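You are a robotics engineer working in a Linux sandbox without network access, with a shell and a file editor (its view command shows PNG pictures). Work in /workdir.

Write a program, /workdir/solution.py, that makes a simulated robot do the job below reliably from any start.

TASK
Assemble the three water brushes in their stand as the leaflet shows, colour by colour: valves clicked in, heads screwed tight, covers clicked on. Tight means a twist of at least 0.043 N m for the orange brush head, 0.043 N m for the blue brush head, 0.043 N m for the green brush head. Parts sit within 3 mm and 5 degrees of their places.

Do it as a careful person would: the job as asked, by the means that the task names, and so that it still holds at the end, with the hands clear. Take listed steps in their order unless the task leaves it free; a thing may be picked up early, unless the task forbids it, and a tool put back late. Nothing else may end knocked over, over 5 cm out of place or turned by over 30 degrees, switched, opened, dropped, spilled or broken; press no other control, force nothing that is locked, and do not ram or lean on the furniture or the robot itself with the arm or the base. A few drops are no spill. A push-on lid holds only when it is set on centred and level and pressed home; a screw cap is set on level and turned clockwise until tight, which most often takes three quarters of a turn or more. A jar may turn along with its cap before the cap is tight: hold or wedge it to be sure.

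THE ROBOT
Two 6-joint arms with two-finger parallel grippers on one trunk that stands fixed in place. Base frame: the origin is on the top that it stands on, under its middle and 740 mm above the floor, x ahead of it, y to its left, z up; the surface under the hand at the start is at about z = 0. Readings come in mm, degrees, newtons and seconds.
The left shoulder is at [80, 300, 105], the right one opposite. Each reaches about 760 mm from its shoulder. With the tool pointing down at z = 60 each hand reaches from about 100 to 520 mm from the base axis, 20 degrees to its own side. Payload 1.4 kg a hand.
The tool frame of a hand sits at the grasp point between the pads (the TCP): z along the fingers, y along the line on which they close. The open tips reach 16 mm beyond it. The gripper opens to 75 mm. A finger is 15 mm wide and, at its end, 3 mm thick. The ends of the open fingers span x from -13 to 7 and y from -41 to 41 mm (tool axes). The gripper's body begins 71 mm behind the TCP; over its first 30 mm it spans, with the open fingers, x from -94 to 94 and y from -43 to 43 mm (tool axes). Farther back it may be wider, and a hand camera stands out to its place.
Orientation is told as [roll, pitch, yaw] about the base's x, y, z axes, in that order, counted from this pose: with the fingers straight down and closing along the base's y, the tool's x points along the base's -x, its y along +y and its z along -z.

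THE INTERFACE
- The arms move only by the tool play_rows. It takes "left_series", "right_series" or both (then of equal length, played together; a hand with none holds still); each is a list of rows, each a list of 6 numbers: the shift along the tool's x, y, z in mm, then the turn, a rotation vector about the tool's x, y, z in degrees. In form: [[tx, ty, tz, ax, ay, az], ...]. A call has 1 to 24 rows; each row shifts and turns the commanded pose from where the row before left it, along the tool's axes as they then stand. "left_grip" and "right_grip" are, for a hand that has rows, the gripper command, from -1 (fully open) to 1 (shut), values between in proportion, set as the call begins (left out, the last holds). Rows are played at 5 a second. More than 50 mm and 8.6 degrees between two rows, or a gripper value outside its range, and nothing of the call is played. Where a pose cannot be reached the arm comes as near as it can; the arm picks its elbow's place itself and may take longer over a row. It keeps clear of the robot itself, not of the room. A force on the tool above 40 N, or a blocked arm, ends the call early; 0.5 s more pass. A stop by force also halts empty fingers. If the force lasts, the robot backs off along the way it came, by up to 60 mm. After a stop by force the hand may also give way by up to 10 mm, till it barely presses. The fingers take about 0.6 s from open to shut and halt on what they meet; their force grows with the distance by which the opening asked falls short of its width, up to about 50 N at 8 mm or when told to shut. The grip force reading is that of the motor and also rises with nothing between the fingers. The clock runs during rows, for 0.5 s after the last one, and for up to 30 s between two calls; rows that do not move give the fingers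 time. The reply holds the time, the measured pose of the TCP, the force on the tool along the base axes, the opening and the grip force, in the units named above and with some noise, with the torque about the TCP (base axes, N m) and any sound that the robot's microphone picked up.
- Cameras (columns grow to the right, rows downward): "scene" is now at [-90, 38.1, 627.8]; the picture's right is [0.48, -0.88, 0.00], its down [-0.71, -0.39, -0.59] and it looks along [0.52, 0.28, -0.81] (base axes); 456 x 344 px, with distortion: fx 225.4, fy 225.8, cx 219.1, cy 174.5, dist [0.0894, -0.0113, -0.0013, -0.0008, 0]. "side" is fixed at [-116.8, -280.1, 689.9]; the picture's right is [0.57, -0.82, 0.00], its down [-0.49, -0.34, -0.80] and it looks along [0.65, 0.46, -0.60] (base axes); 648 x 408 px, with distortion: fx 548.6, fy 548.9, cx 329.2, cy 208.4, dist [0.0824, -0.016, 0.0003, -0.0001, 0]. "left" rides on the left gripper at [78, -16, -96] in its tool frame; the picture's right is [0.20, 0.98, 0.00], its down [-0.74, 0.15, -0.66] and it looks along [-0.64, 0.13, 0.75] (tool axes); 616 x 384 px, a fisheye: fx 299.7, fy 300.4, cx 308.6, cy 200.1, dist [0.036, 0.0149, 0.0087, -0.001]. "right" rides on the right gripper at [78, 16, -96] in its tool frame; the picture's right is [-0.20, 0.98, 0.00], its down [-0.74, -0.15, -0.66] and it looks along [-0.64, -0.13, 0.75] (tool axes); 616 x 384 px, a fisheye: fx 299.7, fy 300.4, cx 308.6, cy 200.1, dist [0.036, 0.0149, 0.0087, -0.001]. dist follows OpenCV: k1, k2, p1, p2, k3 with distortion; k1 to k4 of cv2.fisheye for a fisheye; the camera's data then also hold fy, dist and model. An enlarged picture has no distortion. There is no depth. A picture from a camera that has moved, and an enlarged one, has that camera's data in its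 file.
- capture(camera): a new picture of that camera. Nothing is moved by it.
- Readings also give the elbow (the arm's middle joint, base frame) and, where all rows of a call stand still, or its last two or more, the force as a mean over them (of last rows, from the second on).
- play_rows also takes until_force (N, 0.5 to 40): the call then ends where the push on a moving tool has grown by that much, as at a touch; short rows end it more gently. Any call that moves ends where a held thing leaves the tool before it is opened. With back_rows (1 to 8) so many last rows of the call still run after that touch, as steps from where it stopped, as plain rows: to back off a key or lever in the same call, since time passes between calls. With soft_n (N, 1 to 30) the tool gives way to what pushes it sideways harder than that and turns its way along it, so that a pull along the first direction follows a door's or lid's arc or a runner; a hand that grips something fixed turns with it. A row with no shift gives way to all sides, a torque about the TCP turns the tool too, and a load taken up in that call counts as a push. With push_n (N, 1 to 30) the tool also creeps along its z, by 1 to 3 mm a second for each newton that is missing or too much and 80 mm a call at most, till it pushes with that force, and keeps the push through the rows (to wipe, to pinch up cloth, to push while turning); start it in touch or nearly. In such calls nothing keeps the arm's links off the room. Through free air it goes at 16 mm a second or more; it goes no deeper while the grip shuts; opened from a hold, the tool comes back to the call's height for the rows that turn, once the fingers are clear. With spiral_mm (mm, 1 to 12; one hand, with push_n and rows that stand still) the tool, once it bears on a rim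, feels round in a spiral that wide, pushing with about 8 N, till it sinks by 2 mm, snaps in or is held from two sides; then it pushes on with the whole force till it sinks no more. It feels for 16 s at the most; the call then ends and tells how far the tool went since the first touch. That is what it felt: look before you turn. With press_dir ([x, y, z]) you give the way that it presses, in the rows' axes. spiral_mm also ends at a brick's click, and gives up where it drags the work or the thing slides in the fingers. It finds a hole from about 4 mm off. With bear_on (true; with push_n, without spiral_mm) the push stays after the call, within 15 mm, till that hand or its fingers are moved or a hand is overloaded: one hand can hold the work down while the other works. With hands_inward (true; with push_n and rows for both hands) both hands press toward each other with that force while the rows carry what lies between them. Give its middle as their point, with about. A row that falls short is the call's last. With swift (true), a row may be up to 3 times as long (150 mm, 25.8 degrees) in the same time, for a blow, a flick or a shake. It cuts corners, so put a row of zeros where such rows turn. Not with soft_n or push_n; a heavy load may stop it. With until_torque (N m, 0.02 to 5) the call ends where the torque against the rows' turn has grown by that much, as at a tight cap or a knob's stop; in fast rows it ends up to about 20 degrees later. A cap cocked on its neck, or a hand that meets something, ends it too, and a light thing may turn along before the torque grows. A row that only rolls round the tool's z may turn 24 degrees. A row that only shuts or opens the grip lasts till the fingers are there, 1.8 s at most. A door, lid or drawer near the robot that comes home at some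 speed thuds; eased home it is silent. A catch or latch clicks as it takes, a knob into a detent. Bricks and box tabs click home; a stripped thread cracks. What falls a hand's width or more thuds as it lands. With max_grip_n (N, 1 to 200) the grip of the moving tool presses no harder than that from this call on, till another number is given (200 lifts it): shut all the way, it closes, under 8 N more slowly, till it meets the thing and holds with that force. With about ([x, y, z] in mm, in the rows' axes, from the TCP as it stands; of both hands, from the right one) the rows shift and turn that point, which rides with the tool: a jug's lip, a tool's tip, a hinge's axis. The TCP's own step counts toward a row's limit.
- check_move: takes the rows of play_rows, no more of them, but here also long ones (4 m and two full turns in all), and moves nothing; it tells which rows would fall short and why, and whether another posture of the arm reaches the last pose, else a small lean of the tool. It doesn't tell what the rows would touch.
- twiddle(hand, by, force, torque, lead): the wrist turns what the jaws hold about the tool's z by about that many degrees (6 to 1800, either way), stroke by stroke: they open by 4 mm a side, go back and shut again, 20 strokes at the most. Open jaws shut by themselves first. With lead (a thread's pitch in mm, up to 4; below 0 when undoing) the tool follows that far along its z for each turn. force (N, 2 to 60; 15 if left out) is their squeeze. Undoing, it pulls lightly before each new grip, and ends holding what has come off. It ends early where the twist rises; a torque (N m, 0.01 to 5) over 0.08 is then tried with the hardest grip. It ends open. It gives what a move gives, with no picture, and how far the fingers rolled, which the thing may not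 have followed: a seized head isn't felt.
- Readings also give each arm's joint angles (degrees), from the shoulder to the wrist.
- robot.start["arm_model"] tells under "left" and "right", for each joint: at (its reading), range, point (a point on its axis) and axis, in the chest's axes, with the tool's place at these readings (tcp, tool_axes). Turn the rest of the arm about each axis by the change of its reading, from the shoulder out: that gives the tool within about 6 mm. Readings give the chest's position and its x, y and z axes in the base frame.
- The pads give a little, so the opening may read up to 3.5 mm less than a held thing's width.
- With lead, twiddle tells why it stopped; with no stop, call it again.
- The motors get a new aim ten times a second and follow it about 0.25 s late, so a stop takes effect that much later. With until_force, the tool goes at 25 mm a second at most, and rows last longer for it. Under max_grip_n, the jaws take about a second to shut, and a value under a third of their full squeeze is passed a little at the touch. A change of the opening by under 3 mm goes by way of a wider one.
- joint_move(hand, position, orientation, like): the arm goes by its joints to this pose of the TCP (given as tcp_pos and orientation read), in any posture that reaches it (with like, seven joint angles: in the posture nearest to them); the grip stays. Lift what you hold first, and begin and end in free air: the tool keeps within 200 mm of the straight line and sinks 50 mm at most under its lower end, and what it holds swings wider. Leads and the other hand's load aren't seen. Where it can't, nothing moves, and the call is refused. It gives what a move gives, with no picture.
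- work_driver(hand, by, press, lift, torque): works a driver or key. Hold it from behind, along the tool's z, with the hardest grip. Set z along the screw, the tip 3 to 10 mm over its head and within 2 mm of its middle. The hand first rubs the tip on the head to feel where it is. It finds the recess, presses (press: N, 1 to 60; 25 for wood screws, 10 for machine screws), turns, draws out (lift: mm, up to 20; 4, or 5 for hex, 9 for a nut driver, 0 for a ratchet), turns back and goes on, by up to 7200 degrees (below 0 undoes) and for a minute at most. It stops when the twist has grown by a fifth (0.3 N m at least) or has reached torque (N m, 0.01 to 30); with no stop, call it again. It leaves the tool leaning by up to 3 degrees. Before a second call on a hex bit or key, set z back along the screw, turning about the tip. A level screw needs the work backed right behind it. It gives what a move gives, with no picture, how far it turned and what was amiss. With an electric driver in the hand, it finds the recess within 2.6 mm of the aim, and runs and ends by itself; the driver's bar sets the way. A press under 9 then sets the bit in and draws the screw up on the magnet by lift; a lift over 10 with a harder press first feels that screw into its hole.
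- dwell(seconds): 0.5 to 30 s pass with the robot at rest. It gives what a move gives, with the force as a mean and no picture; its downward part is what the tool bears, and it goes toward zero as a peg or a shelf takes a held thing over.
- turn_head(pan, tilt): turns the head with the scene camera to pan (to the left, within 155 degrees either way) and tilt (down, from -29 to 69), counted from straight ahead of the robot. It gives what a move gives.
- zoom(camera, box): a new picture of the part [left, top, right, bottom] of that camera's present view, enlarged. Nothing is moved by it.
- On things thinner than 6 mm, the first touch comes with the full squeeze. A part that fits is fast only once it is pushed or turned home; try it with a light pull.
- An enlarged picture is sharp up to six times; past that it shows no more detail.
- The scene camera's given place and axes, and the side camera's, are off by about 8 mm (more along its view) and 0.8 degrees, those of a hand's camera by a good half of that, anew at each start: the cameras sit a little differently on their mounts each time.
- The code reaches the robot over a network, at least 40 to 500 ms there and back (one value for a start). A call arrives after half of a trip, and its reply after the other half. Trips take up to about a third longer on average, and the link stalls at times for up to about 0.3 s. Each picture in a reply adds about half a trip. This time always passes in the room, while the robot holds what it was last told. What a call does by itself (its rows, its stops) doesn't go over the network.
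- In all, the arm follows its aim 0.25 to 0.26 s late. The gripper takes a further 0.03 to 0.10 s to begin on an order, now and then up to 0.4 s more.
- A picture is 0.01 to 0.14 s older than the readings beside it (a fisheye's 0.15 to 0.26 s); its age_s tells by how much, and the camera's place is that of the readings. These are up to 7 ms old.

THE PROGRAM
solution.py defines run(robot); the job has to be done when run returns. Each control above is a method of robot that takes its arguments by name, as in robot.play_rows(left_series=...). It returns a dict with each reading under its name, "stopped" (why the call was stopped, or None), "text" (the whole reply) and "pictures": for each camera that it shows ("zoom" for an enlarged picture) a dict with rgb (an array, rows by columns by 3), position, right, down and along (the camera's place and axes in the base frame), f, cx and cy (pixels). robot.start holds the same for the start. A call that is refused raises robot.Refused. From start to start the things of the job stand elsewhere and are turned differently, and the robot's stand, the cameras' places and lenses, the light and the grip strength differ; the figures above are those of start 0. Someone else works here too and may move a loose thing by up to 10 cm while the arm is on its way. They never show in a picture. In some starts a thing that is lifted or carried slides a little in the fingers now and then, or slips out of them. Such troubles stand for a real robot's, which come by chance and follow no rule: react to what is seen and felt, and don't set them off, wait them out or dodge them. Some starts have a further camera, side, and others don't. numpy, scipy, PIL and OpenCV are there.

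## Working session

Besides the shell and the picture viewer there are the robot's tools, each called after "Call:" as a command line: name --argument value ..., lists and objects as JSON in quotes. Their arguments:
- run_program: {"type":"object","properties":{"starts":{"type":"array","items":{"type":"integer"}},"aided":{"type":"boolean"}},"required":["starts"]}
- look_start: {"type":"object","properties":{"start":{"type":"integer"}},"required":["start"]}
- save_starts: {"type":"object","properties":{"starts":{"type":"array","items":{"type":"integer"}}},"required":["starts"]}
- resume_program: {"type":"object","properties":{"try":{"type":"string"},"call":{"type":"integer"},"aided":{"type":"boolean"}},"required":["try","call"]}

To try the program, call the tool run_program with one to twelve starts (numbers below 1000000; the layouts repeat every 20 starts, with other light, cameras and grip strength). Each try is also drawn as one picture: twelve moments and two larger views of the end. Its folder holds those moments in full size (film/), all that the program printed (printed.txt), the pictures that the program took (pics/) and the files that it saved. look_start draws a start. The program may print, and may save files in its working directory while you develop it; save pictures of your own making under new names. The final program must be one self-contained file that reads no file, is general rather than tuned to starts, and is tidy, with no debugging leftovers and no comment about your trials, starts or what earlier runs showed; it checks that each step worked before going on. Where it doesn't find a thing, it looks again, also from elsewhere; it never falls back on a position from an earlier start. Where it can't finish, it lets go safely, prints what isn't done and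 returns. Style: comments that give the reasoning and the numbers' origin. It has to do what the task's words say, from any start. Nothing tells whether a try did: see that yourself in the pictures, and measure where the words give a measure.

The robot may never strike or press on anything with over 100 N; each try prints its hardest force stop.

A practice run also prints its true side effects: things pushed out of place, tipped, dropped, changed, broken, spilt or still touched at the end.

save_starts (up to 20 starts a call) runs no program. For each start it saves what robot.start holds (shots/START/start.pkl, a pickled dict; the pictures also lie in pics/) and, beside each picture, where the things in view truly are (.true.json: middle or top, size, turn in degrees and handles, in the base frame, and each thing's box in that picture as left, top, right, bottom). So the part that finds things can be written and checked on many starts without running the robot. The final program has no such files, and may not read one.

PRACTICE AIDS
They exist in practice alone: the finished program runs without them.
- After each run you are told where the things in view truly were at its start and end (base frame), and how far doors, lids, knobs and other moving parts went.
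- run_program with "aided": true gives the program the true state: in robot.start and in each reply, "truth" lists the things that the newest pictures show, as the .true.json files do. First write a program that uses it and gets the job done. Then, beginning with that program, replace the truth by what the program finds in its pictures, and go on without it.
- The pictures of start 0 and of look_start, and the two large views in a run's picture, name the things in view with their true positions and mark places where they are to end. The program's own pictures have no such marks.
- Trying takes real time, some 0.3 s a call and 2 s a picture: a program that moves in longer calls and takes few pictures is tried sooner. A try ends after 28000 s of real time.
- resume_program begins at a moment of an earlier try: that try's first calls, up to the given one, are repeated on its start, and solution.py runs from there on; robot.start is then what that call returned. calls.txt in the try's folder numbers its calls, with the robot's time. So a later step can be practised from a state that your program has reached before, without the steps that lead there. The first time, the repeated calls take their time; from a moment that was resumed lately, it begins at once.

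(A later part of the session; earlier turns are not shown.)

```bash
cd /workdir; cat src/j_plan.py src/i_eyes.py
```

```text
# ---------------------------------------------------------------- choosing how to hold things

TIPS = np.array([[7.0, 0, 16], [-4.3, 0, 16]])  # the fingertips' two corners, midway between the fingers
PAD = np.array([1.0, 0, 11])  # the middle of the patch that grips
GOOD, LEAST = 12.0, 3.0  # margins, in degrees or mm: more than GOOD is no better, less than LEAST is no use


def heading_of(way):
    return np.degrees(np.arctan2(way[1], way[0]))


def grasp(room, thing, heading, pitch, roll=0, lean=0, slide=0):
    """The tool's pose to grip a thing.

    For a lying one, heading counts from the way to its foot, lean turns the hand round its axis,
    and slide moves the grip so many mm towards the foot.
    """
    pose, kind = thing.pose, thing.kind
    if stands(pose):
        axes, (height, short) = tool_axes(heading, pitch), kind.standing
        return frame(place(pose, height * UP) - short * turn([0, 0, heading])[:, 0] - axes @ TIPS[0], axes)
    axes = tool_axes(heading_of(-pose[:3, 2]) + heading, pitch, roll)
    corners = (TIPS - TIPS.mean(0)) @ axes.T
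    middle = place(pose, (kind.lying - slide + abs(corners[0] @ pose[:3, 2])) * UP)
    # The lower corner goes well under the thing's axis, but stays 2 mm above the board.
    depth = np.clip(middle[2] - room.floor - 2 - dip(thing, lean), 0.6 * kind.paint[2], 7)
    over = turn(lean * pose[:3, 2])
    return frame(middle + over @ ((abs(corners[0, 2]) - depth) * UP - axes @ TIPS.mean(0)), over @ axes)


def dip(thing, lean):
    """How much lower one of the open fingers, 3 mm thick, gets when the hand leans."""
    return (jaws(thing) / 2 + 3) * abs(np.sin(np.radians(lean)))


def hold_after(tool, pose):
    """A thing's pose in the tool frame once the fingers have shut on it.

    They centre it, but their pads are so soft and narrow that they take out little of a skew.
    """
    loose = inverse(tool) @ pose
    height = (PAD - loose[:3, 3]) @ loose[:3, 2]
    axis = unit(loose[:3, 2] * [1, 0.7, 1])
    return along(place(loose, height * UP) * [1, 0, 1] - height * axis, axis)


def upright(hold, foot, heading):
    """The tool's pose, with the fingers towards heading, that stands the held thing on this point."""
    ahead = unit(UP - hold[2, 2] * hold[:3, 2])
    axes = turn([0, 0, heading]) @ np.array([ahead, np.cross(hold[:3, 2], ahead), hold[:3, 2]])
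    return frame(foot - axes @ hold[:3, 3], axes)


def entry(room, thing):
    """The height above the stand at which a thing's foot first meets what it goes into or over."""
    if thing.kind is BARREL:
        return 0.0
    below = room.things[thing.colour, KINDS[KINDS.index(thing.kind) - 1]]
    return below.kind.home + below.shape.length


def jaws(thing):
    """An opening that leaves 7 mm on each side, and 12 in the stand, where the hand swings round with it open."""
    return 2 * thing.shape.radius + (14 if thing.state in ("loose", "held") else 24)


class Planner:
    """Tries headings and pitches of the hand for reach, room and a free view, and picks the best."""

    def __init__(self, arm, room):
        self.arm, self.room = arm, room
        self.failed = []  # where the fingertips were to go in grips that came to nothing

    def margin(self, poses, balls, apart, floor=None, point=None, force=0.0):
        """The least margin at these poses; in the last, point pushes down with force."""
        least = GOOD
        for pose in poses:
            q = self.arm.reach(pose, 0)
            if q is None:
                return -np.inf
            placed = carried(pose, balls)
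            least = min(least, self.arm.slack(q), self.arm.clearance(q, placed), self.room.clearance(placed, apart, floor))
        # What is asked for in a push must be in reach too, but the arm never gets there.
        return min(least, 2 * self.arm.slack(self.arm.pressing(q, point, -force * UP))) if force else least

    def blindness(self, pose, points, apart):
        """The share of these points that the camera can't see from this pose of the tool."""
        return self.room.hiding(apart, doubt=8)(points, place(pose, self.arm.camera()[:3, 3])).mean()

    def balls(self, thing):
        return hand_balls(jaws(thing), self.arm.mount)

    def brush(self, colour):
        return [thing for thing in self.room.things.values() if thing.colour == colour and thing.state != "loose"]

    def placing(self, thing, hold):
        """The best (worth, heading) with which to put a thing, held like this, in its place."""
        hole, top, own = self.room.hole(thing.colour), entry(self.room, thing), self.brush(thing.colour)
        balls, best = self.balls(thing), (-np.inf, None)
        for aside in range(-120, 121, 10):
            heading = self.arm.bearing(hole) + aside
            poses = [upright(hold, hole + height * UP, heading) for height in (top + 20, thing.kind.home)]
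            worth = self.margin(poses, balls, own, point=hold[:3, 3], force=thing.kind.push)
            if worth > LEAST:
                watched = hole + np.maximum(top - np.arange(0, 50, 10), 1)[:, None] * UP
                # From the arm's own side, the left, the hand has the most room.
                worth -= 6 * self.blindness(shifted(poses[0], -17 * UP), watched, own) + 0.02 * abs(aside + 15)
                best = max(best, (worth, heading))
        return best

    def stances(self, thing):
        """Ways to grip a loose thing, as (cost in mm of margin, (heading, pitch, roll, lean, slide))."""
        if stands(thing.pose):
            bearing = self.arm.bearing(thing.pose[:3, 3])
            # At about 58 degrees the thing's side lies along the whole of the pad.
            return [(0.015 * abs(aside) + 0.12 * abs(pitch - 58), (bearing + aside, pitch, 0, 0, 0))
                    for aside in range(-120, 121, 10) for pitch in range(30, 76, 5)]
        # Far out the wrist can't rise, so the camera hangs low and may have to dodge the stand. A lean
        # keeps the pads square on the thing, if there is room under it; gripping askew is the last resort.
        height = place(thing.pose, thing.kind.lying * UP)[2] - self.room.floor
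        leans = [lean for lean in range(-30, 31, 10) if lean == 0 or dip(thing, lean) < height - 3]
        # A barrel that has fallen may lie with its neck against a cradle.
        slides = (0, 14, 28) if thing.kind is BARREL and thing.first_pose is not None else (0,)
        return [(0.6 * abs(askew) + 0.08 * abs(lean) + 0.03 * abs(pitch - 50) + 0.05 * slide, (askew, pitch, roll, lean, slide))
                for askew in range(-24, 25, 4) for pitch in range(34, 91, 2) for roll in (0, 180)
                for lean in leans for slide in slides]

    def fingertips(self, thing, stance):
        return place(grasp(self.room, thing, *stance), TIPS[0] + np.array([[0, -0.5, 0], [0, 0.5, 0]]) * jaws(thing))

    def picking(self, thing, least=LEAST):
        """The best stance to grip a loose thing so that it can also be placed."""
        balls, placings, best = self.balls(thing), {}, (-np.inf, None)
        watched = place(thing.pose, np.linspace(*thing.kind.paint[:2], 6)[:, None] * UP)
        for cost, stance in sorted(self.stances(thing)):
            if GOOD - cost <= best[0]:
                break
            pose = grasp(self.room, thing, *stance)
            floor = place(pose, TIPS)[:, 2].min() - dip(thing, stance[3]) - GOOD  # the fingertips are meant to go low
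            margin = self.margin([pose, shifted(pose, 12 * UP)], balls, [thing], floor)
            if margin > least and margin - cost > best[0]:
                alike = stance[1], stance[2], stance[4]
                if alike not in placings:
                    placings[alike] = self.placing(thing, hold_after(pose, thing.pose))[0]
                repeats = sum(abs(self.fingertips(thing, stance) - tips).max() < 5 for tips in self.failed)
                worth = margin - cost - 6 * self.blindness(pose, watched, [thing]) + placings[alike] - GOOD - 4 * repeats
                best = max(best, (worth, stance), key=lambda option: option[0])
        if best[1] is None:
            raise Trouble("no way to grip it leaves the hand room")
        return best[1]

    def turning(self, thing, force):
        """The (pitch, first heading, last heading) of the longest clockwise stroke on a thing in the stand."""
        balls, own, best = self.balls(thing), self.brush(thing.colour), (0, None)
        bearing = self.arm.bearing(thing.pose[:3, 3])
        for pitch in range(40, 71, 5):
            run = []
            for heading in bearing + np.arange(80, -81, -5):
                pose = grasp(self.room, thing, heading, pitch)
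                free = self.margin([shifted(pose, 15 * UP), pose], balls, own, point=PAD, force=force) > 6
                run = run + [heading] if free else []
                if run:
                    best = max(best, (run[0] - run[-1] + 0.1 * pitch, (pitch, run[0], run[-1])))
        if best[1] is None:
            raise Trouble("the hand has no room at the brush")
        return best[1]


# ---------------------------------------------------------------- looking round

# Where to look, spread over the left arm's half of the table: x, y, and from which side (1 is left).
LOOKOUTS = [(x, y, side) for y, side in ((180, 1), (260, -1), (80, 1)) for x in (480, 330, 220, 680)]
# Views of the stand that set each joint quite differently: heading (from the arm's bearing),
# pitch, roll and distance.
CALIBRATION = [(6, 66, 0, 240), (-39, 60, 0, 230), (56, 58, 0, 230), (-64, 45, 180, 260),
               (-59, 58, 0, 220), (16, 45, 0, 250), (-14, 55, 45, 230), (11, 50, -50, 240)]


class Scout:
    """Finds the stand and the parts with the hand's camera, which is the one that can get close."""

    def __init__(self, hand, room):
        self.hand, self.arm, self.room = hand, hand.arm, room

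    def sight(self, axes):
        """The way the camera sees past the fingertips, 18 degrees below the picture's middle."""
        return axes @ self.arm.camera()[:3, :3] @ turn([18, 0, 0]) @ UP

    def go_and_see(self, target, stances):
        """A wide view of the target from the first (tool axes, distance) that is safe, or None."""
        balls, floor = self.hand.balls(), self.room.tallest()
        for axes, distance in stances:
            pose = frame(target - distance * self.sight(axes) - axes @ self.arm.camera()[:3, 3], axes)
            q, placed = self.arm.reach(pose, 4), carried(pose, balls)
            if q is not None and min(self.arm.spare(q), self.room.clearance(placed, floor=floor), self.arm.clearance(q, placed)) > 25:
                path = route(self.arm, self.room, self.hand.q, q, balls, 22, floor)
                if path is not None:
                    self.hand.follow(path)
                    return self.hand.look()
        return None

    def views(self, lookouts):
        """Wide views of these places, each from as steeply above as the wrist allows."""
        for x, y, side in lookouts:
            target = np.array([x, y, self.room.floor + 20])
            stances = [(tool_axes(self.arm.bearing(target) - side * heading, pitch, roll), distance)
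                       for heading in (0, 20, 40, 60) for pitch in (80, 70, 60, 50)
                       for roll in (0, 90, -90, 180) for distance in (265, 320, 380)]
            view = self.go_and_see(target, sorted(stances, key=lambda stance: round(self.sight(stance[0])[2], 1)))
            if view is not None:
                yield view

    def find_stand(self, first=()):
        for view in self.views(list(first) + LOOKOUTS):
            # Brushes in the stand may hide its labels, so it is first looked for where it was.
            known = self.room.stand is not None and view.shows(self.room.stand[None, :3, 3])[0]
            fit = Fit(view, STAND, self.room.stand, spread_of(6, 2), self.room.hiding([STAND])) if known else None
            if fit is None or fit.support < 0.8:
                fit = find_stand(view, self.room.floor + Stand.HEIGHT)
            if fit is not None:
                self.room.set_stand(fit.pose)
                return view, fit
        raise Trouble("the stand is nowhere to be seen")

    def calibrate(self):
        """Finds the stand, and from views all round it the arm's errors and the holes' colours."""
        seat_camera(self.hand)
        view, fit = self.find_stand()
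        sightings, seen = [(self.hand.q, view.pose, fit)], [(view, fit.pose)]
        self.room.set_stand(calibrate(self.arm, sightings, self.room.stand))
        for heading, pitch, roll, distance in CALIBRATION:
            middle = self.room.stand[:3, 3]
            axes = tool_axes(self.arm.bearing(middle) + heading, pitch, roll)
            view = self.go_and_see(middle, [(axes, distance), (axes, distance + 30)])
            fit = view and Fit(view, STAND, self.room.stand, spread_of(12, 3))
            if fit and fit.support > 0.75:
                sightings.append((self.hand.q, view.pose, fit))
                seen.append((view, fit.pose))
                self.room.set_stand(calibrate(self.arm, sightings, self.room.stand))
        if len(sightings) < 5:
            raise Trouble("the stand was seen from too few sides to calibrate the arm")
        self.room.holes = read_labels(seen)

    def known(self, view, colour, pixels):
        """Whether these pixels belong to a label of the stand or to a thing whose place is known."""
        ray = view.ray(pixels.mean(0))
        points = [self.room.hole(colour) + self.room.stand[:3, :3] @ [0, Stand.LABEL + 4, z] for z in (0, -15)]
        for thing in self.room.things.values():
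            if thing.colour == colour and thing.pose is not None:
                points += [place(thing.pose, h * UP) for h in np.linspace(*thing.kind.paint[:2], 5)]
        return np.linalg.norm(np.cross(np.array(points) - view.eye, ray), axis=1).min() < 11

    def identify(self, view):
        """Notes each lost thing that this enlarged view shows, those in front first."""
        for colour, pixels, _ in sorted(blobs(view, self.room.floor + 15), key=lambda b: np.linalg.norm(b[2] - view.eye)):
            # What a finger or the picture's edge cuts off could pass for something else.
            rim = cv2.convexHull(pixels)[:, 0]
            rim = view.on_level(rim + 6 * unit(rim - pixels.mean(0)), self.room.floor + 15)
            if view.shows(rim).all() and not self.known(view, colour, pixels):
                trials = [(*recognise(view, self.room, self.room.things[colour, kind], pixels), kind) for kind in KINDS]
                # A barrel's coloured stretch would pass for a cover, but never a cover for a whole barrel.
                score, fit, kind = max(trials, key=lambda trial: trial[0] * (1.3 if trial[2] is BARREL else 1))
                if score > 0.6 and self.room.things[colour, kind] in self.room.lost():
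                    self.room.things[colour, kind].pose = fit.pose

    def find_parts(self, first=()):
        """Looks for the lost things, first at these places, till they are all found."""
        for wide in self.views(list(first) + LOOKOUTS):
            looked_at = []
            for colour, pixels, at in blobs(wide, self.room.floor + 15):
                wanted = any(thing.colour == colour for thing in self.room.lost())
                if wanted and not self.known(wide, colour, pixels) and all(np.linalg.norm(at - a) > 25 for a in looked_at):
                    looked_at.append(at)
                    self.identify(self.hand.zoom(at[None], 80))
            if not self.room.lost():
                return

    def look_again(self, near):
        """When one thing has moved, others may have: finds the stand and the loose things anew."""
        self.find_stand([(*self.room.stand[:2, 3], 1)])
        former = {thing: thing.pose for thing in self.room.things.values() if thing.state == "loose"}
        for thing in former:
            thing.pose = None
        try:
            self.find_parts([(*near[:2], 1)])
        finally:
            # What doesn't show now may only be hidden, so the hand keeps clear of its last place.
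            for thing in self.room.lost():
                thing.pose = former[thing]
```

```bash
cd /workdir; cat src/k_job.py
```

```text
# ---------------------------------------------------------------- close looks

SEEN = 0.65  # a fit with this much of its outline on edges has found its thing; wrong ones get about half


def seen(fit):
    # A cover's see-through wall blurs its edges.
    return fit.support > SEEN - 0.12 * (fit.shape is COVER.shape)


class Gauge:
    """Measures things near the hand in enlarged pictures, to some tenths of a mm."""

    def __init__(self, hand, room):
        self.hand, self.room = hand, room

    def loose(self, thing, mm):
        """Corrects the pose of a loose thing, known to about mm; it is lost if it isn't there."""
        pose, length = thing.pose, thing.shape.length
        view = self.hand.zoom(place(pose, [0 * UP, length * UP]), 10 + 2 * mm)
        doubts = ([mm, mm, 1.2], 0.5) if stands(pose) else ([mm, mm, 0.8 * mm], [0.7, 0.7, 2])
        spread = spread_of(*doubts, lever=pose[:3, 2] * thing.kind.lying)
        fit = Fit(view, thing.shape, pose, spread, veil(self.room, thing, pose))
        if fit.support < 0.8:
            wider = Fit(view, thing.shape, pose, 5 * spread, veil(self.room, thing, pose))
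            fit = wider if wider.support > fit.support + 0.08 else fit
        if not seen(fit) or not has_colour(view, thing, fit.pose):
            thing.pose = None
            raise Unseen("it is not seen where it was")
        thing.pose = fit.pose

    def held(self, view):
        """Measures how the held thing sits in the fingers, and gives its pose. It may have slid or swung."""
        hand = self.hand
        hand.check_grip(hand.held)
        fits, skew = [], 1 + 15 * abs(hand.hold[1, 2])
        for swing, degrees, mm in [(0, 1, 1.5), (0, 4, 4)] + [(swing, 4, 2) for swing in (-12, 12, -24, 24, -38, 38)]:
            guess = view.tool @ frame(PAD, turn([0, swing, 0])) @ frame(-PAD) @ hand.hold
            spread = spread_of([mm, 0.4, mm], [skew, degrees, skew], view.tool[:3, :3], place(view.tool, PAD) - guess[:3, 3])
            fits.append(Fit(view, hand.held.shape, guess, spread))
            if fits[-1].support > 0.85:
                break
        # A short thing looks much alike when swung towards the camera, so a swing has to fit clearly better.
        axis = view.tool[:3, :3] @ hand.hold[:3, 2]
        fit = max(fits, key=lambda fit: fit.support - min(0.03 * angle(fit.pose[:3, 2], axis), 0.18))
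        if not seen(fit):
            raise Trouble("it can't be made out in the fingers")
        hand.hold = inverse(view.tool) @ fit.pose
        return fit.pose

    def base(self, view, colour, kind, mm, also=()):
        """Corrects where a brush stands, by its part of this kind or else by the stand, and gives that pose.

        The arm's remaining errors of 2 or 3 mm differ from pose to pose. They are put down to the
        stand's place, so that it is right for the pose from which it was seen last.
        """
        room = self.room
        if kind is None:
            shape, pose, point, apart = STAND, room.stand, room.holes[colour], [STAND]
        else:
            base = room.things[colour, kind]
            shape, pose, point, apart = base.shape, base.pose, base.shape.length * UP, [base]
        spread = spread_of([mm, mm, 0.6 * mm], 0.3 if kind is None else 0.5, lever=pose[:3, :3] @ point)
        fit = Fit(view, shape, pose, spread, room.hiding(apart, also))
        if not seen(fit) or kind is not None and not has_colour(view, base, fit.pose):
            raise Unseen("its place is not seen where it was")
        room.set_stand(shifted(room.stand, place(fit.pose, point) - place(pose, point)))
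        return fit.pose

    def miss(self, mm):
        """How far the held thing's foot is from the middle of what it goes into or over."""
        hand, room, thing = self.hand, self.room, self.hand.held
        hole = room.hole(thing.colour)
        if thing.kind is BARREL:
            points = [hole + side * 60 * room.stand[:3, 0] for side in (-1, 1)]
        else:
            points = [hole + (thing.kind.home - 22) * UP, place(hand.pose @ hand.hold, thing.shape.length * UP)]
        view = hand.zoom(np.array(points), 10)
        pose = self.held(view)
        self.base(view, thing.colour, {BARREL: None, COVER: HEAD}.get(thing.kind, BARREL), mm, [(thing.shape, pose)])
        return pose[:3, 3] - room.hole(thing.colour) - entry(room, thing) * UP

    def above_home(self, thing):
        """How far above home a thing in the stand sits; it is lost if it isn't there."""
        kind, hole = thing.kind, self.room.hole(thing.colour)
        heights = (0, 72) if kind is BARREL else (42, kind.home + thing.shape.length + 4)
        view = self.hand.zoom(hole + np.array(heights)[:, None] * UP, 12)
        if kind is BARREL:
            self.base(view, thing.colour, None, 2)
            home, doubt = thing.pose, [0.7, 0.7, 3]
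        else:
            barrel = self.base(view, thing.colour, BARREL, 2.5)
            home, doubt = barrel @ frame((kind.home - BARREL.home) * UP), [0.25, 0.25, 3]
        fit = Fit(view, thing.shape, home, spread_of(doubt, 0.8), veil(self.room, thing, home))
        if not seen(fit):
            thing.state, thing.pose = "loose", None
            raise Unseen("it is not seen in its place")
        return (fit.pose[:3, 3] - home[:3, 3]) @ home[:3, 2]


# ---------------------------------------------------------------- the job

LIGHT = 8.0   # N: with this push on it, a barrel stays put in its hole while its head runs down the thread
FIRM = 20.0   # N: and with this against about 0.08 N m, which takes the head to the end of its thread
TIGHT = 0.06  # N m: the 0.043 asked for, and what the push may add to the reading
ATTEMPTS = 6  # for each part


class Job:
    """Puts the parts in one by one."""

    def __init__(self, robot):
        self.robot, self.room, self.hand = robot, Room(), Hand(robot)
        self.scout, self.gauge = Scout(self.hand, self.room), Gauge(self.hand, self.room)
        self.planner = Planner(self.hand.arm, self.room)
        self.taken_from = None  # the poses of tool and thing when it was picked up

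    # ------------------------------------------------------------ gripping and carrying

    def travel(self, pose):
        """Goes to a pose by a clear way."""
        hand = self.hand
        for margin in (18, 9, 3):
            path = route(hand.arm, self.room, hand.q, hand.angles(pose), hand.balls(), margin)
            if path is not None:
                return hand.follow(path)
        raise Trouble("there is no clear way for the arm")

    def hover(self, thing, stance):
        """Brings the open fingers 12 mm over a thing's top, ready to come down."""
        hand, pose = self.hand, grasp(self.room, thing, *stance)
        hand.grip(jaws(thing))
        # The height of what lies is the less certain, and a leaning hand has one finger lower.
        top = place(thing.pose, thing.shape.length * UP)[2] + (0 if stands(thing.pose) else thing.shape.radius + 8)
        steps = int(np.ceil((top + 12 - place(pose, TIPS)[:, 2].min()) / 8))
        self.travel(hand.arm.true_pose(rising(hand.arm, hand.angles(pose))[steps]))

    def pick(self, thing):
        """Comes down round a loose thing by sight, grips and lifts it, and sees how it sits."""
        hand = self.hand
        # Seen from afar its place is good to 5 mm: too rough for tight spots, but enough to get a close look.
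        rough = self.planner.picking(thing, -5)
        self.hover(thing, rough)
        self.gauge.loose(thing, 5)
        stance = self.planner.picking(thing)
        if abs(np.subtract(stance, rough)).max() > 3:
            self.hover(thing, stance)
            self.gauge.loose(thing, 2.5)
        self.planner.failed.append(self.planner.fingertips(thing, stance))
        goal = grasp(self.room, thing, *stance)
        back = hand.arm.way_back(hand.angles(goal), turn(stance[3] * thing.pose[:3, 2]) @ UP)
        hand.arrive(shifted(goal, 11 * back), TIPS[0], (1.5, 2.5), 4, back)
        for _ in range(3):
            self.gauge.loose(thing, 1.5)
            goal = grasp(self.room, thing, *stance)
            if np.linalg.norm(place(goal, TIPS[0]) - place(hand.pose, TIPS[0])) < 1.4:
                break
            hand.arrive(goal, TIPS[0], (0.8, 0.9), 4, back)
        if np.linalg.norm(place(goal, TIPS[0]) - place(hand.pose, TIPS[0])) > 2.5:
            raise Trouble("the fingers don't get down round it")
        # Gripped askew, a barrel has to turn into line, which its cradle allows only once it is lifted.
        askew = not stands(thing.pose) and abs(stance[0]) > 4
        hand.shut(thing, 10 if askew else 200)
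        thing.first_pose = thing.pose if thing.first_pose is None else thing.first_pose
        self.taken_from, thing.state, thing.pose = (hand.pose, hand.pose @ hand.hold), "held", None
        if askew:
            hand.rise(24)
            hand.grip(0)
        hand.rise(16 if askew else 40)
        self.gauge.held(hand.zoom(place(hand.pose @ hand.hold, [0 * UP, thing.shape.length * UP]), 18))
        self.planner.failed.clear()

    def put_back(self, thing):
        """Sets a held thing down where it was taken from, making up for a swing in the fingers if the arm can."""
        hand, (tool, pose) = self.hand, self.taken_from
        if hand.arm.reach(shifted(pose @ inverse(hand.hold), 16 * UP), LEAST) is not None:
            tool = pose @ inverse(hand.hold)
        self.travel(shifted(tool, 16 * UP))
        hand.arrive(shifted(tool, 1.5 * UP), PAD, (1.0, 1.5), 3)
        thing.state, thing.pose = "loose", pose
        hand.let_go(thing)
        hand.rise(40)

    # ------------------------------------------------------------ putting on

    def standing_at(self, height, heading=None):
        """The tool's pose that has the held thing upright, with its foot so high over its hole."""
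        heading = heading_of(self.hand.goal[:3, 2]) if heading is None else heading
        return upright(self.hand.hold, self.room.hole(self.hand.held.colour) + height * UP, heading)

    def foot_height(self):
        # Under a push, the motors read the tool 0.3 mm a newton deeper than it is.
        hand = self.hand
        return place(hand.pose, hand.foot)[2] - self.room.hole(hand.held.colour)[2] + 0.3 * hand.force

    def line_up(self, thing, heading, within):
        """Brings the held thing's foot 3.5 mm over its place, till it is seen to be there. Gives its height."""
        hand, top = self.hand, entry(self.room, thing)
        # A run-up from a little aside takes up the play of the first joint the same way each time.
        back = UP + turn([0, 0, hand.arm.bearing(self.room.hole(thing.colour))])[:, 1] / 3
        for hop in range(7):
            hand.arrive(self.standing_at(top + 3.5, heading), hand.foot, (0.6, 1.5), 2, back)
            miss = self.gauge.miss(1.5)
            if np.hypot(*miss[:2]) < within + 0.2 * hop and miss[2] < 6:
                hand.goal, hand.lead = hand.pose, gap(hand.aim, read_pose(hand.reply))
                return top + miss[2]
        raise Trouble("it can't be lined up with its place")

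    def sinks_below(self, height, tugs):
        """Whether the held thing's foot gets below this height, if need be by ever stronger wiggles."""
        for k, tug in enumerate(tugs):
            # From more than 6 mm higher it is not on the rim, but on something else.
            if not 0 < self.foot_height() - height < 6:
                break
            self.hand.wiggle(self.hand.foot, tug, 20 * k)
        return self.foot_height() <= height

    def set_on(self, thing):
        """Lines the held thing up by sight, feels it over the rim and lowers it all the way."""
        hand, kind, top = self.hand, thing.kind, entry(self.room, thing)
        heading = self.planner.placing(thing, hand.hold)[1]
        if heading is None:
            raise Trouble("held like this, it can't be brought to its place")
        self.travel(self.standing_at(top + 20, heading))
        self.gauge.miss(3)
        for within in kind.fit * np.array([1, 0.5, 0.3]):
            rows = int((self.line_up(thing, heading, within) - kind.catch + 1) / 1.5) + 1
            # It lands before it is pushed, for in free air a push would carry the hand aside.
            landed = self.standing_at(kind.catch - 1, heading)
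            hand.press(hand.foot, (landed, 0, rows), (landed, 0, 2), (landed, kind.feel, 3))
            # To slide on the rim it takes a tug of 0.4 times the push.
            if self.sinks_below(kind.catch - 2, 0.4 * kind.feel + np.array([0.7, 1.4, 2.1])):
                hand.press(hand.foot, (self.standing_at(kind.rest, heading), 3.5, 3 + int((kind.catch - kind.rest) / 3)))
                # What is this far on stays there: lifting it again would pull the barrel out of the stand.
                if self.sinks_below(kind.rest + 2.5, [2]) or self.foot_height() < kind.rest + 7:
                    thing.state = "set"
                    self.room.set_stand(self.room.stand)
                    return
            hand.press(hand.foot, (self.standing_at(self.foot_height(), heading), 0, 3),
                       (self.standing_at(top + 6, heading), 0, 8))
        raise Trouble("it does not go in")

    def regrip(self, thing, heading, pitch, above):
        """Grips a thing in the stand, which sits so far above home, with the hand already round or over it."""
        thing.pose = frame(self.room.hole(thing.colour) + (thing.kind.home + above) * UP)
        self.hand.arrive(grasp(self.room, thing, heading, pitch), TIPS[0], (1.5, 1.5), 4)
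        self.hand.shut(thing)

    def release(self, thing):
        """Eases off the push, opens, and rises enough for a free look at the thing."""
        self.hand.press(self.hand.foot, (self.standing_at(self.foot_height()), 0, 6))
        self.hand.let_go(thing)
        self.hand.rise(24)

    def push_home(self, thing):
        """Presses a barrel to the bottom of its hole, or a valve or cover till it clicks, and looks at it."""
        hand, kind = self.hand, thing.kind
        if hand.held is None:
            pitch, first, last = self.planner.turning(thing, kind.push)
            self.hover(thing, ((first + last) / 2, pitch))
            self.regrip(thing, (first + last) / 2, pitch, self.gauge.above_home(thing))
        # A cover clicks at about 4 N and a valve at about 11.
        for force in (kind.push,) if kind is BARREL else np.arange(7, kind.push + 1, 6):
            if kind is BARREL or "snap" not in hand.heard:
                hand.press(hand.foot, (self.standing_at(kind.home), force, 6))
        self.release(thing)
        above = self.gauge.above_home(thing)
        if above > (2.8 if kind is BARREL else 2.0 if "snap" in hand.heard else 0.6):
            raise Trouble(f"it sits {above:.1f} mm too high")

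    def screw(self, thing):
        """Turns a head clockwise stroke by stroke till it is seen to be down and felt to be tight.

        The thread takes two turns for its 4 mm. The other arm can't reach round the leaflet to hold
        the barrel, so the push on the head holds it by its friction in the stand.
        """
        hand = self.hand
        if hand.held is not None:
            self.release(thing)
        pitch, first, last = self.planner.turning(thing, FIRM)
        self.hover(thing, (first, pitch))
        rows, turned, firmly = int((first - last) / 7) + 1, 0, 0
        while turned < 2000:
            above = self.gauge.above_home(thing)
            self.regrip(thing, first, pitch, above)
            start, end = (grasp(self.room, thing, heading, pitch) for heading in (first, last))
            axis = place(inverse(start), thing.pose[:3, 3])
            # The last 0.7 mm, and what the sight of it may be off by, are less than 200 degrees.
            down = above < (0.7 if turned < 1100 else 1.4)
            # Where the barrel still slips before the twist is felt, the push grows.
            force = FIRM + np.clip(firmly / 50 - 6, 0, 6) if down or turned > 900 else LIGHT
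            try:
                hand.press(axis, (start, force, 5))
                hand.press(axis, (end, force, rows), **({"until_torque": TIGHT} if down and firmly >= 200 else {}))
            except Stopped as stop:
                if "torque" not in str(stop):
                    raise
                self.release(thing)
                return
            turned, firmly = turned + first - last, firmly + down * (first - last)
            hand.press(axis, (end, 0, 5))
            hand.let_go(thing)
            hand.press(axis, (start, 0, rows))
        raise Trouble(f"it is {above:.1f} mm from home and not felt to be tight")

    # ------------------------------------------------------------ the course of the work

    def advance(self, thing):
        """Takes a thing from whatever state it is in to fast."""
        if thing.state == "loose":
            if thing.pose is None:
                raise Unseen("it is not seen")
            self.pick(thing)
            self.hand.heard = ""
        if thing.state == "held":
            self.set_on(thing)
        if thing.kind is HEAD:
            self.screw(thing)
        else:
            self.push_home(thing)
        thing.state = "fast"
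        self.room.set_stand(self.room.stand)

    def recover(self, thing, trouble, give_up_hold):
        """After trouble: takes the push off, lets go of what isn't being carried, rises, and looks again."""
        hand, near = self.hand, self.hand.pose[:3, 3]
        hand.settle()
        if thing.state == "held" and hand.opening < 4:
            # What slips out over its place may well have dropped into it.
            in_place = np.hypot(*(place(hand.pose, hand.foot) - self.room.hole(thing.colour))[:2]) < 6
            thing.state = "set" if in_place else "loose"
            self.room.set_stand(self.room.stand)
        if thing.state != "held":
            hand.let_go(thing)
        hand.rise(56)
        if thing.state == "held" and give_up_hold:
            self.put_back(thing)
        if isinstance(trouble, Unseen) or thing in self.room.lost():
            if hand.held is None:
                hand.grip(75)
            self.scout.look_again(near)

    def mount(self, thing):
        for attempt in range(ATTEMPTS):
            try:
                return self.advance(thing)
            except (Trouble, self.robot.Refused) as trouble:
                print(f"{thing}: {trouble}")
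                try:
                    # Every third time a held thing is set down: for a better grip, or for good.
                    self.recover(thing, trouble, attempt % 3 == 2)
                except (Trouble, self.robot.Refused) as further:
                    print(f"{thing}: {further}")
        if self.hand.held is not None:
            raise Trouble(f"{thing}: it can't be set down where it was")

    def work(self):
        room = self.room
        self.scout.calibrate()
        self.scout.find_parts()
        # Far holes first: the hand then never has to reach over a taller brush.
        order = sorted(COLOURS, key=lambda colour: -np.linalg.norm(room.hole(colour) - self.hand.arm.points[0]))
        for stage, kind in enumerate(KINDS):
            for colour in order:
                if all(room.things[colour, earlier].state == "fast" for earlier in KINDS[:stage]):
                    self.mount(room.things[colour, kind])
        self.hand.rise(80)


def run(robot):
    job = Job(robot)
    try:
        job.work()
    except (Trouble, robot.Refused) as trouble:
        print(trouble)
    undone = [str(thing) for thing in job.room.things.values() if thing.state != "fast"]
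    print("Not done: " + ", ".join(undone) if undone else "All three brushes are assembled.")
```

```bash
cd /workdir; cat src/z_dev.py; sed -n 1,159p src/d_shapes.py | tail -75
```

```text
import pickle,base64,copy,time,sys
np.set_printoptions(precision=2,suppress=True,linewidth=200)
LOG=open('log.txt','w')
_print=print
def P(*a): _print(*a,file=LOG,flush=True)
KEEP=[]; PICS=open('pics.pkl','wb')
_note=Hand.note
def note(s,r):
    _note(s,r)
    extra=[l for l in r['text'].split('\n') if l and not l.startswith(('time_s','left_','right_','chest','head pan','left joints allow'))]
    P('   .',getattr(s.robot,'n',0),r['time_s'],r.get('stopped') or '',s.pose[:3,3].round(1),'lead',(s.aim[:3,3]-np.array(r['left_tcp_pos'])).round(0) if hasattr(s,'aim') else '','F',r['left_contact_force'],'g',r['left_opening'],' | '.join(extra)[:300])
Hand.note=note
SHAPES=dict({'STAND':STAND},**{k.name.upper()+'.shape':k.shape for k in KINDS},**{f'HEADS[{c!r}]':h for c,h in HEADS.items()})
def flush():
    while KEEP: pickle.dump(KEEP.pop(0),PICS)
    PICS.flush()
_view=Hand.view; COUNT=[0]
def view(s,picture):
    v=_view(s,picture); flush(); v.id=COUNT[0]; COUNT[0]+=1
    f=sys._getframe(2)
    v.rec=dict(jpg=cv2.imencode('.jpg',v.rgb,[1,93])[1],focal=v.focal,centre=v.centre,fisheye=v.fisheye,q=s.q,opening=s.opening,pose=v.pose,tool=v.tool,tag=f.f_code.co_name,items=[],floor=ROOM[0].floor,stand=ROOM[0].stand)
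    KEEP.append(v.rec); P('pic',v.id,v.rec['tag']); return v
Hand.view=view
_fit=Fit.__init__
def fit(s,view,shape,guess,*a,**k):
    _fit(s,view,shape,guess,*a,**k); name=next((n for n,x in SHAPES.items() if x is shape),None); who=sys._getframe(1).f_code.co_name
    if name and hasattr(view,'rec') and (who not in('recognise','<listcomp>') or s.support>.7):
        view.rec['items'].append((name,s.pose)); view.rec['tag']+=f' {s.support:.2f}'
        P('   fit',who,name,f'{s.support:.2f}','at',s.pose[:3,3].round(1),'axis',s.pose[:3,2],'moved',(s.pose[:3,3]-guess[:3,3]).round(1))
Fit.__init__=fit
ROOM=[None]; _room=Room.__init__
def room(s): _room(s); ROOM[0]=s
Room.__init__=room
class Counted:
    def __init__(s,r): s.r=r; s.n=0; s.start=r.start; s.Refused=r.Refused
    def __getattr__(s,k):
        def f(**a):
            s.n+=1; r=getattr(s.r,k)(**a)
            if r.get('time_s',0)>LIMIT or time.time()-T0>REAL: raise SystemExit('dev time limit')
            return r
        return f

LIMIT=2600; REAL=4200; T0=time.time(); RESUME=None; CK={}; STOP_AFTER=None
def print(*a): _print(*a); P('PRINT',*a)
def traced(cls,name,show=True):
    f=getattr(cls,name)
    def g(s,*a,**k):
        P('>>',name,*[str(x) if isinstance(x,Thing) else np.round(x,1) if isinstance(x,(float,tuple)) else '' for x in a])
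        r=f(s,*a,**k)
        if r is not None and not isinstance(r,Fit) and np.size(r)<8: P('<<',name,np.round(np.array(r,float),2))
        return r
    setattr(cls,name,g)
for n in ('picking','turning'): traced(Planner,n)
for n in ('pick','set_on','push_home','screw','recover','put_back'): traced(Job,n)
for n in ('miss','above_home'): traced(Gauge,n)
traced(Hand,'wiggle'); traced(Scout,'look_again')
_arr=Hand.arrive
def arr(s,goal,point,*a,**k):
    try: _arr(s,goal,point,*a,**k)
    finally: P('   arrived',(place(goal,point)-place(s.pose,point)).round(1),'q',s.q.round(0))
Hand.arrive=arr
_fh=Job.foot_height
def fh(s):
    r=_fh(s)
    if r!=getattr(s,'_fh',None): P('   foot',round(r,1))
    s._fh=r; return r
Job.foot_height=fh
_sa=Gauge.held
def see_held(g,v):
    s=g.hand; old=s.hold; r=_sa(g,v); d=np.linalg.norm(s.hold[:3,3]-old[:3,3]); a=angle(s.hold[:3,2],old[:3,2])
    P('   hold',s.hold[:3,3].round(1),'ang',round(np.degrees(np.arctan2(s.hold[0,2],-s.hold[2,2])),1),'SLIP %.1f mm %.1f deg'%(d,a) if d>2.5 or a>3 else ''); return r
Gauge.held=see_held
def truth(job):
    T=job.robot.capture(camera='side').get('truth') if job.robot.start.get('truth') else None
    return {x['name']:x for x in T or []}
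_regrip=Job.regrip
def regrip(s,t,*a):
    T=truth(s); b,h=T.get(t.colour+' brush barrel'),T.get(t.colour+' brush head')
    if b and h: P('REL',t.colour,(h['yaw']-b['yaw']+180)%360-180,'barrel',b['yaw'],b['tilt'],h['foot_top_z'])
    _regrip(s,t,*a)
Job.regrip=regrip
_mount=Job.mount
def mount(job,thing):
    hand,room=job.hand,job.room; name=f'{thing.colour}_{thing.kind.name}'
    st=dict(hand.robot.start); st['pictures']={}; fi=dict(hand.first); fi['pictures']={'left':dict(fi['pictures']['left'],rgb=None)}
    CK[name]=copy.deepcopy(dict(n=hand.robot.n,start=st,first=fi,arm=hand.arm.__dict__,hand={a:(b if a!='reply' else {x:y for x,y in b.items() if x!='pictures'}) for a,b in hand.__dict__.items() if a not in('robot','arm','first','held')},
        stand=room.stand,holes=room.holes,things={(c,k.name):{a:b for a,b in t.__dict__.items() if a not in('shape','kind')} for (c,k),t in room.things.items()}))
    pickle.dump(CK,open('ckpt.pkl','wb')); P('CHECKPOINT',name,hand.robot.n,'t',hand.reply['time_s'],'cpu',round(time.process_time()),'real',round(time.time()-T0))
    if thing.state!='fast': _mount(job,thing)
    if name==STOP_AFTER: raise Trouble('dev stop')
Job.mount=mount
_run=run; _job=Job.__init__
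def run(robot):
    robot=Counted(robot)
    if RESUME:
        c=pickle.loads(base64.b64decode(RESUME)); c['first']['pictures']['left']['rgb']=np.zeros((384,616,3),np.uint8); robot.start=c['start']; robot.n=c['n']; robot.capture=robot.dwell=lambda **k:c['first']
        def init(job,r):
            _job(job,r); del robot.capture,robot.dwell; job.hand.arm.__dict__.update(c['arm']); job.hand.__dict__.update(c['hand']); job.room.stand=c['stand']; job.room.holes=c['holes']
            for (col,k),t in job.room.things.items(): t.__dict__.update(c['things'][col,k.name])
            job.scout.calibrate=lambda:None
            fp=job.scout.find_parts; job.scout.find_parts=lambda first=(): fp(first) if len(first) else None
        Job.__init__=init
    try: _run(robot)
    except SystemExit as e: print(e)
    except Exception as e:
        import traceback; P(traceback.format_exc()); print('CRASH',repr(e))
    finally: flush(); P('END calls',robot.n,'pics',COUNT,'cpu',round(time.process_time()),'real',round(time.time()-T0))
            at = points + np.clip(nearest, *ends)[:, None] * way
            inside = np.hypot(at[:, 0], at[:, 1]) < np.interp(at[:, 2], [a, b], [ra, rb]) + margin
            blocked |= inside & (ends[1] > ends[0])
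        return blocked


class Fingers:
    """The outline of the wide open fingertips, in the tool frame."""

    def __init__(self, opening):
        outer = [(7, 3.35, 14), (7, 7.75, -11.3), (7, 14.7, -28)]
        inner = [(6.5, 0.1, 16), (-4.25, 0.1, 16), (-27.2, 0.1, -10)]
        rows = []
        for side, line in itertools.product((-1, 1), (outer, inner)):
            line = (np.array(line) + [0, opening / 2, 0]) * [1, side, 1]
            for a, b in zip(line, line[1:]):
                rows += [np.r_[a + s * (b - a), (b - a) / 20] for s in np.linspace(0.12, 0.88, 16)]
        self.points, self.tangents = np.split(np.array(rows), 2, axis=1)

    def outline(self, pose, eye):
        return place(pose, self.points), self.tangents @ pose[:3, :3].T, np.ones(len(self.points), bool)


def head_shape(knee, nozzle, root, belly, length):
    """A collar, a dark ferrule that narrows from knee to nozzle, and a tuft of bristles."""
    tuft = 48.1 + np.array([0, 0.26, 0.66, 1]) * (length - 48.1)
    return Round([(0, 23, 8.2, 8.2), (23, 23.7, 8.2, 7.5), (23.7, knee, 6, 6), (knee, 48.1, 6, nozzle),
                  (*tuft[:2], root, belly), (*tuft[1:3], belly, 0.57 * belly), (*tuft[2:], 0.57 * belly, 0.2)],
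                 [(0, 8.2), (20.6, 8.2), (23.7, 6), (48.1, root)])


HEADS = {"orange": head_shape(34.7, 2.3, 1.7, 1.77, 60.4), "blue": head_shape(33.9, 2.75, 2.3, 2.47, 63.4),
         "green": head_shape(33.2, 3.2, 3.1, 3.37, 66.5)}
STAND = Stand()


@dataclass(eq=False)
class Kind:
    """What is alike in the three colours. Places along a part count from its foot, the end that goes down."""

    name: str
    shape: Round
    paint: tuple     # its coloured stretch: from, to, radius
    width: float     # the opening that the gripper reads on it
    standing: tuple  # gripped standing: the lower fingertip corner's place, and how far short of the axis
    lying: float     # gripped lying: the place of the fingertip corner nearest to the foot
    catch: float     # the foot's height above the stand's top when it is caught on a rim,
    rest: float      # when it is merely set on,
    home: float      # and when it is fast
    fit: float       # how far off centre it is still felt into place
    feel: float      # N: the push for that, so light that it doesn't swing in the fingers
    push: float      # N: the push to plan for in putting it on


# A lying barrel is gripped between its neck and the posts of its cradle, which end at 85 mm. A
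# valve is gripped above its flange, and a head or cover low down, where it is steadiest.
BARREL = Kind("barrel", Round([(0, 84, 7.57, 7.57), (84, 95.6, 7.5, 7.5), (95.6, 96, 7.5, 7.1),
                               (96, 103.5, 5.6, 5.6), (103.5, 104, 5.6, 5.1)],
                              [(0.6, 7.57), (45.4, 7.57), (79.7, 7.57), (84, 7.57), (95.6, 7.5), (96, 5.6), (103.5, 5.6)],
                              [(103.5, 3.72)]),
              paint=(45.4, 96, 7.5), width=13.7, standing=(75, 5), lying=90.5,
              catch=0, rest=-32, home=-32, fit=1.5, feel=1.5, push=6)
VALVE = Kind("valve", Round([(0, 2, 2.43, 3.39), (2, 12.1, 3.39, 3.39), (12.1, 14.3, 5.33, 5.33),
                             (14.3, 23, 4.07, 4.07), (23, 24, 4.07, 3.03)],
                            [(0, 2.43), (12.1, 5.33), (14.3, 5.33), (14.3, 4.07), (23, 4.07), (24, 3.03)]),
             paint=(0, 24, 4.1), width=6.8, standing=(17, 2.5), lying=16,
             catch=70.6, rest=67, home=60, fit=1.1, feel=2.5, push=19)
HEAD = Kind("head", None, paint=(0, 23.7, 8.2), width=15.2, standing=(6, 5), lying=7,
            catch=74.3, rest=68.3, home=64, fit=1.4, feel=2.5, push=4)
COVER = Kind("cover", Round([(0, 47.3, 8.5, 8.5), (47.3, 48.1, 8.5, 7.6)], [(0.1, 8.5), (43.7, 8.5), (48.1, 7.6)]),
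             paint=(0, 48, 8.5), width=15.6, standing=(14, 5), lying=18,
             catch=97, rest=89, home=87.7, fit=1.8, feel=1.5, push=13)
KINDS = (BARREL, VALVE, HEAD, COVER)  # in the leaflet's order
```

```bash
cd /workdir; grep -n "held up" runs/061_start152/log.txt | head -3; grep -n "blue head" runs/061_start152/log.txt | head; ls runs/061_start152
```

```text
759:PRINT blue head: the hand is held up on its way down
776:PRINT blue head: the hand is held up on its way down
793:PRINT blue head: the hand is held up on its way down
698:>> pick blue head
699:>> picking blue head 
706:>> picking blue head
721:>> set_on blue head
743:>> screw blue head
747:>> turning blue head 20.0
752:>> above_home blue head
759:PRINT blue head: the hand is held up on its way down
760:>> recover blue head  
764:>> screw blue head
calls.txt
ckpt.pkl
film
film.png
log.txt
pics
pics.pkl
printed.txt
solution.py
```

```bash
cd /workdir; sed -n 735,800p runs/061_start152/log.txt | grep -v "^pic" | cut -c1-220; echo ======; grep -n "PRINT" runs/061_start1/log.txt
```

```text
   fit held HEADS['blue'] 0.96 at [488.8 180.4 133.9] axis [0. 0. 1.] moved [-0.1  0.   0.1]
   hold [ 6.   0.4 23.9] ang -30.9 
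   fit base BARREL.shape 0.91 at [488.5 179.6  14.1] axis [-0. -0.  1.] moved [-0.8 -1.3  0.8]
<< miss [0.58 1.17 3.76]
   . 350 870.9  [480.1 183.1 138.8] lead [-5.  1. -6.] F [1.3, -1.1, 0.4] g 15.4 
   foot 69.8
   . 351 872.9  [479.7 182.9 136.9] lead [ -8.   2. -13.] F [1.7, -1.0, 4.7] g 15.4 
   foot 68.2
>> screw blue head
   . 352 875.0  [480.4 182.9 138. ] lead [ 1. -1.  1.] F [-0.7, 0.6, -1.1] g 15.4 
   . 353 876.3  [481.1 182.4 138.2] lead [ 0. -1.  1.] F [1.4, 0.3, 0.6] g 40.3 
   . 354 877.9  [480.8 182.3 162.2] lead [-0. -0.  1.] F [-0.9, -0.1, -0.8] g 40.3 
>> turning blue head 20.0
<< turning [ 50.    59.29 -90.71]
   . 355 880.1  [480.8 182.3 162.4] lead [-0. -0.  1.] F [-1.6, 0.5, -1.0] g 40.3 
   . 356 886.9  [452.8 178.3 210.4] lead [-0. -1. -1.] F [-3.4, 1.4, -2.9] g 40.3 
   . 357 892.2  [460.3 182.6 183.9] lead [ 0. -0. -1.] F [-0.9, 0.4, -1.3] g 40.3 
>> above_home blue head
   fit base BARREL.shape 0.99 at [488.2 180.7  14.3] axis [-0.   -0.01  1.  ] moved [-0.   1.4  0.2]
   fit above_home HEADS['blue'] 0.94 at [488.2 180.3 114.5] axis [-0.   -0.01  1.  ] moved [0.3 0.4 4.2]
<< above_home 4.16
   . 359 897.6  [467.1 181.1 155.7] lead [ 15. -10. -16.] F [-6.2, 3.3, 5.1] g 39.8 
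   arrived [ 16.  -10.2 -18.5] q [ 29.  30.  61.  83. 131.  82.]
PRINT blue head: the hand is held up on its way down
>> recover blue head  
   . 360 898.5  [463.7 183.9 157.7] lead [ 3. -3. -2.] F [-0.9, -0.1, 0.8] g 40.2 
   . 361 899.7  [463.9 184.  157.4] lead [ 3. -3. -1.] F [0.0, 0.4, 0.0] g 40.2 
   . 362 902.6  [467.5 182.2 198.3] lead [-0.  0.  2.] F [0.5, 0.1, 0.2] g 40.3 
>> screw blue head
>> turning blue head 20.0
<< turning [ 60.    54.34 -90.66]
   . 363 904.9  [467.5 182.2 198.4] lead [-0.  0.  2.] F [-0.1, -1.1, 0.7] g 40.3 
   . 364 908.2  [450.6 188.6 182.7] lead [ 1. -0. -2.] F [0.1, -1.0, 0.8] g 40.3 
>> above_home blue head
   fit base BARREL.shape 0.97 at [488.2 183.1  14.4] axis [ 0.03 -0.04  1.  ] moved [0.4 3.3 0.1]
   fit above_home HEADS['blue'] 0.87 at [491.3 179.2 114.4] axis [ 0.03 -0.04  1.  ] moved [0.6 0.2 4.1]
<< above_home 4.13
   . 366 913.9  [468.1 182.7 156.8] lead [ 19. -10. -18.] F [-6.5, 1.7, 6.0] g 39.8 
   arrived [ 19.2 -10.  -19. ] q [ 24.  29.  60.  81. 120.  72.]
PRINT blue head: the hand is held up on its way down
>> recover blue head  
   . 367 914.9  [463.  183.9 156.6] lead [ 5. -1.  1.] F [-1.7, 0.7, -1.1] g 40.2 
   . 368 916.0  [463.2 184.8 156.7] lead [ 5. -2.  0.] F [0.3, 0.5, 0.6] g 40.2 
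   . 369 919.0  [457.8 186.6 194.5] lead [1. 0. 3.] F [-1.4, 0.8, -1.6] g 40.3 
>> screw blue head
>> turning blue head 20.0
<< turning [ 55.   54.3 -90.7]
   . 370 921.6  [457.8 186.6 194.7] lead [1. 0. 2.] F [0.3, -0.4, -0.6] g 40.3 
   . 371 925.2  [452.9 188.3 182.8] lead [ 2. -1. -1.] F [-0.3, 0.8, -0.3] g 40.3 
>> above_home blue head
   fit base BARREL.shape 0.93 at [488.  181.6  14.3] axis [ 0.02 -0.04  1.  ] moved [-2.9  3.   0. ]
   fit above_home HEADS['blue'] 0.96 at [490.9 177.8 114.2] axis [ 0.03 -0.04  1.  ] moved [0.6 0.2 4.1]
<< above_home 4.1
   . 373 930.8  [468.6 182.1 157.6] lead [ 17. -12. -19.] F [-4.6, 1.3, 5.8] g 39.8 
   arrived [ 17.5 -12.3 -20.3] q [ 26.  28.  62.  80. 126.  74.]
PRINT blue head: the hand is held up on its way down
>> recover blue head  
   . 374 932.0  [463.4 184.3 158.4] lead [ 5. -2. -0.] F [-1.3, 2.8, -0.5] g 40.3 
   . 375 933.1  [463.7 185.1 158.4] lead [ 5. -3. -0.] F [-0.6, -0.3, 0.1] g 40.2 
   . 376 936.1  [454.8 188.8 193.4] lead [-0.  1.  4.] F [0.5, 0.1, 0.6] g 40.3 
>> screw blue head
>> turning blue head 20.0
<< turning [ 55.    54.12 -90.88]
======
161:PRINT orange barrel: its place is not seen where it was
858:PRINT blue head: the hand is held up on its way down
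875:PRINT blue head: the hand is held up on its way down
892:PRINT blue head: the hand is held up on its way down
909:PRINT blue head: the hand is held up on its way down
926:PRINT blue head: the hand is held up on its way down
943:PRINT blue head: the hand is held up on its way down
1278:PRINT Not done: blue head, blue cover
```

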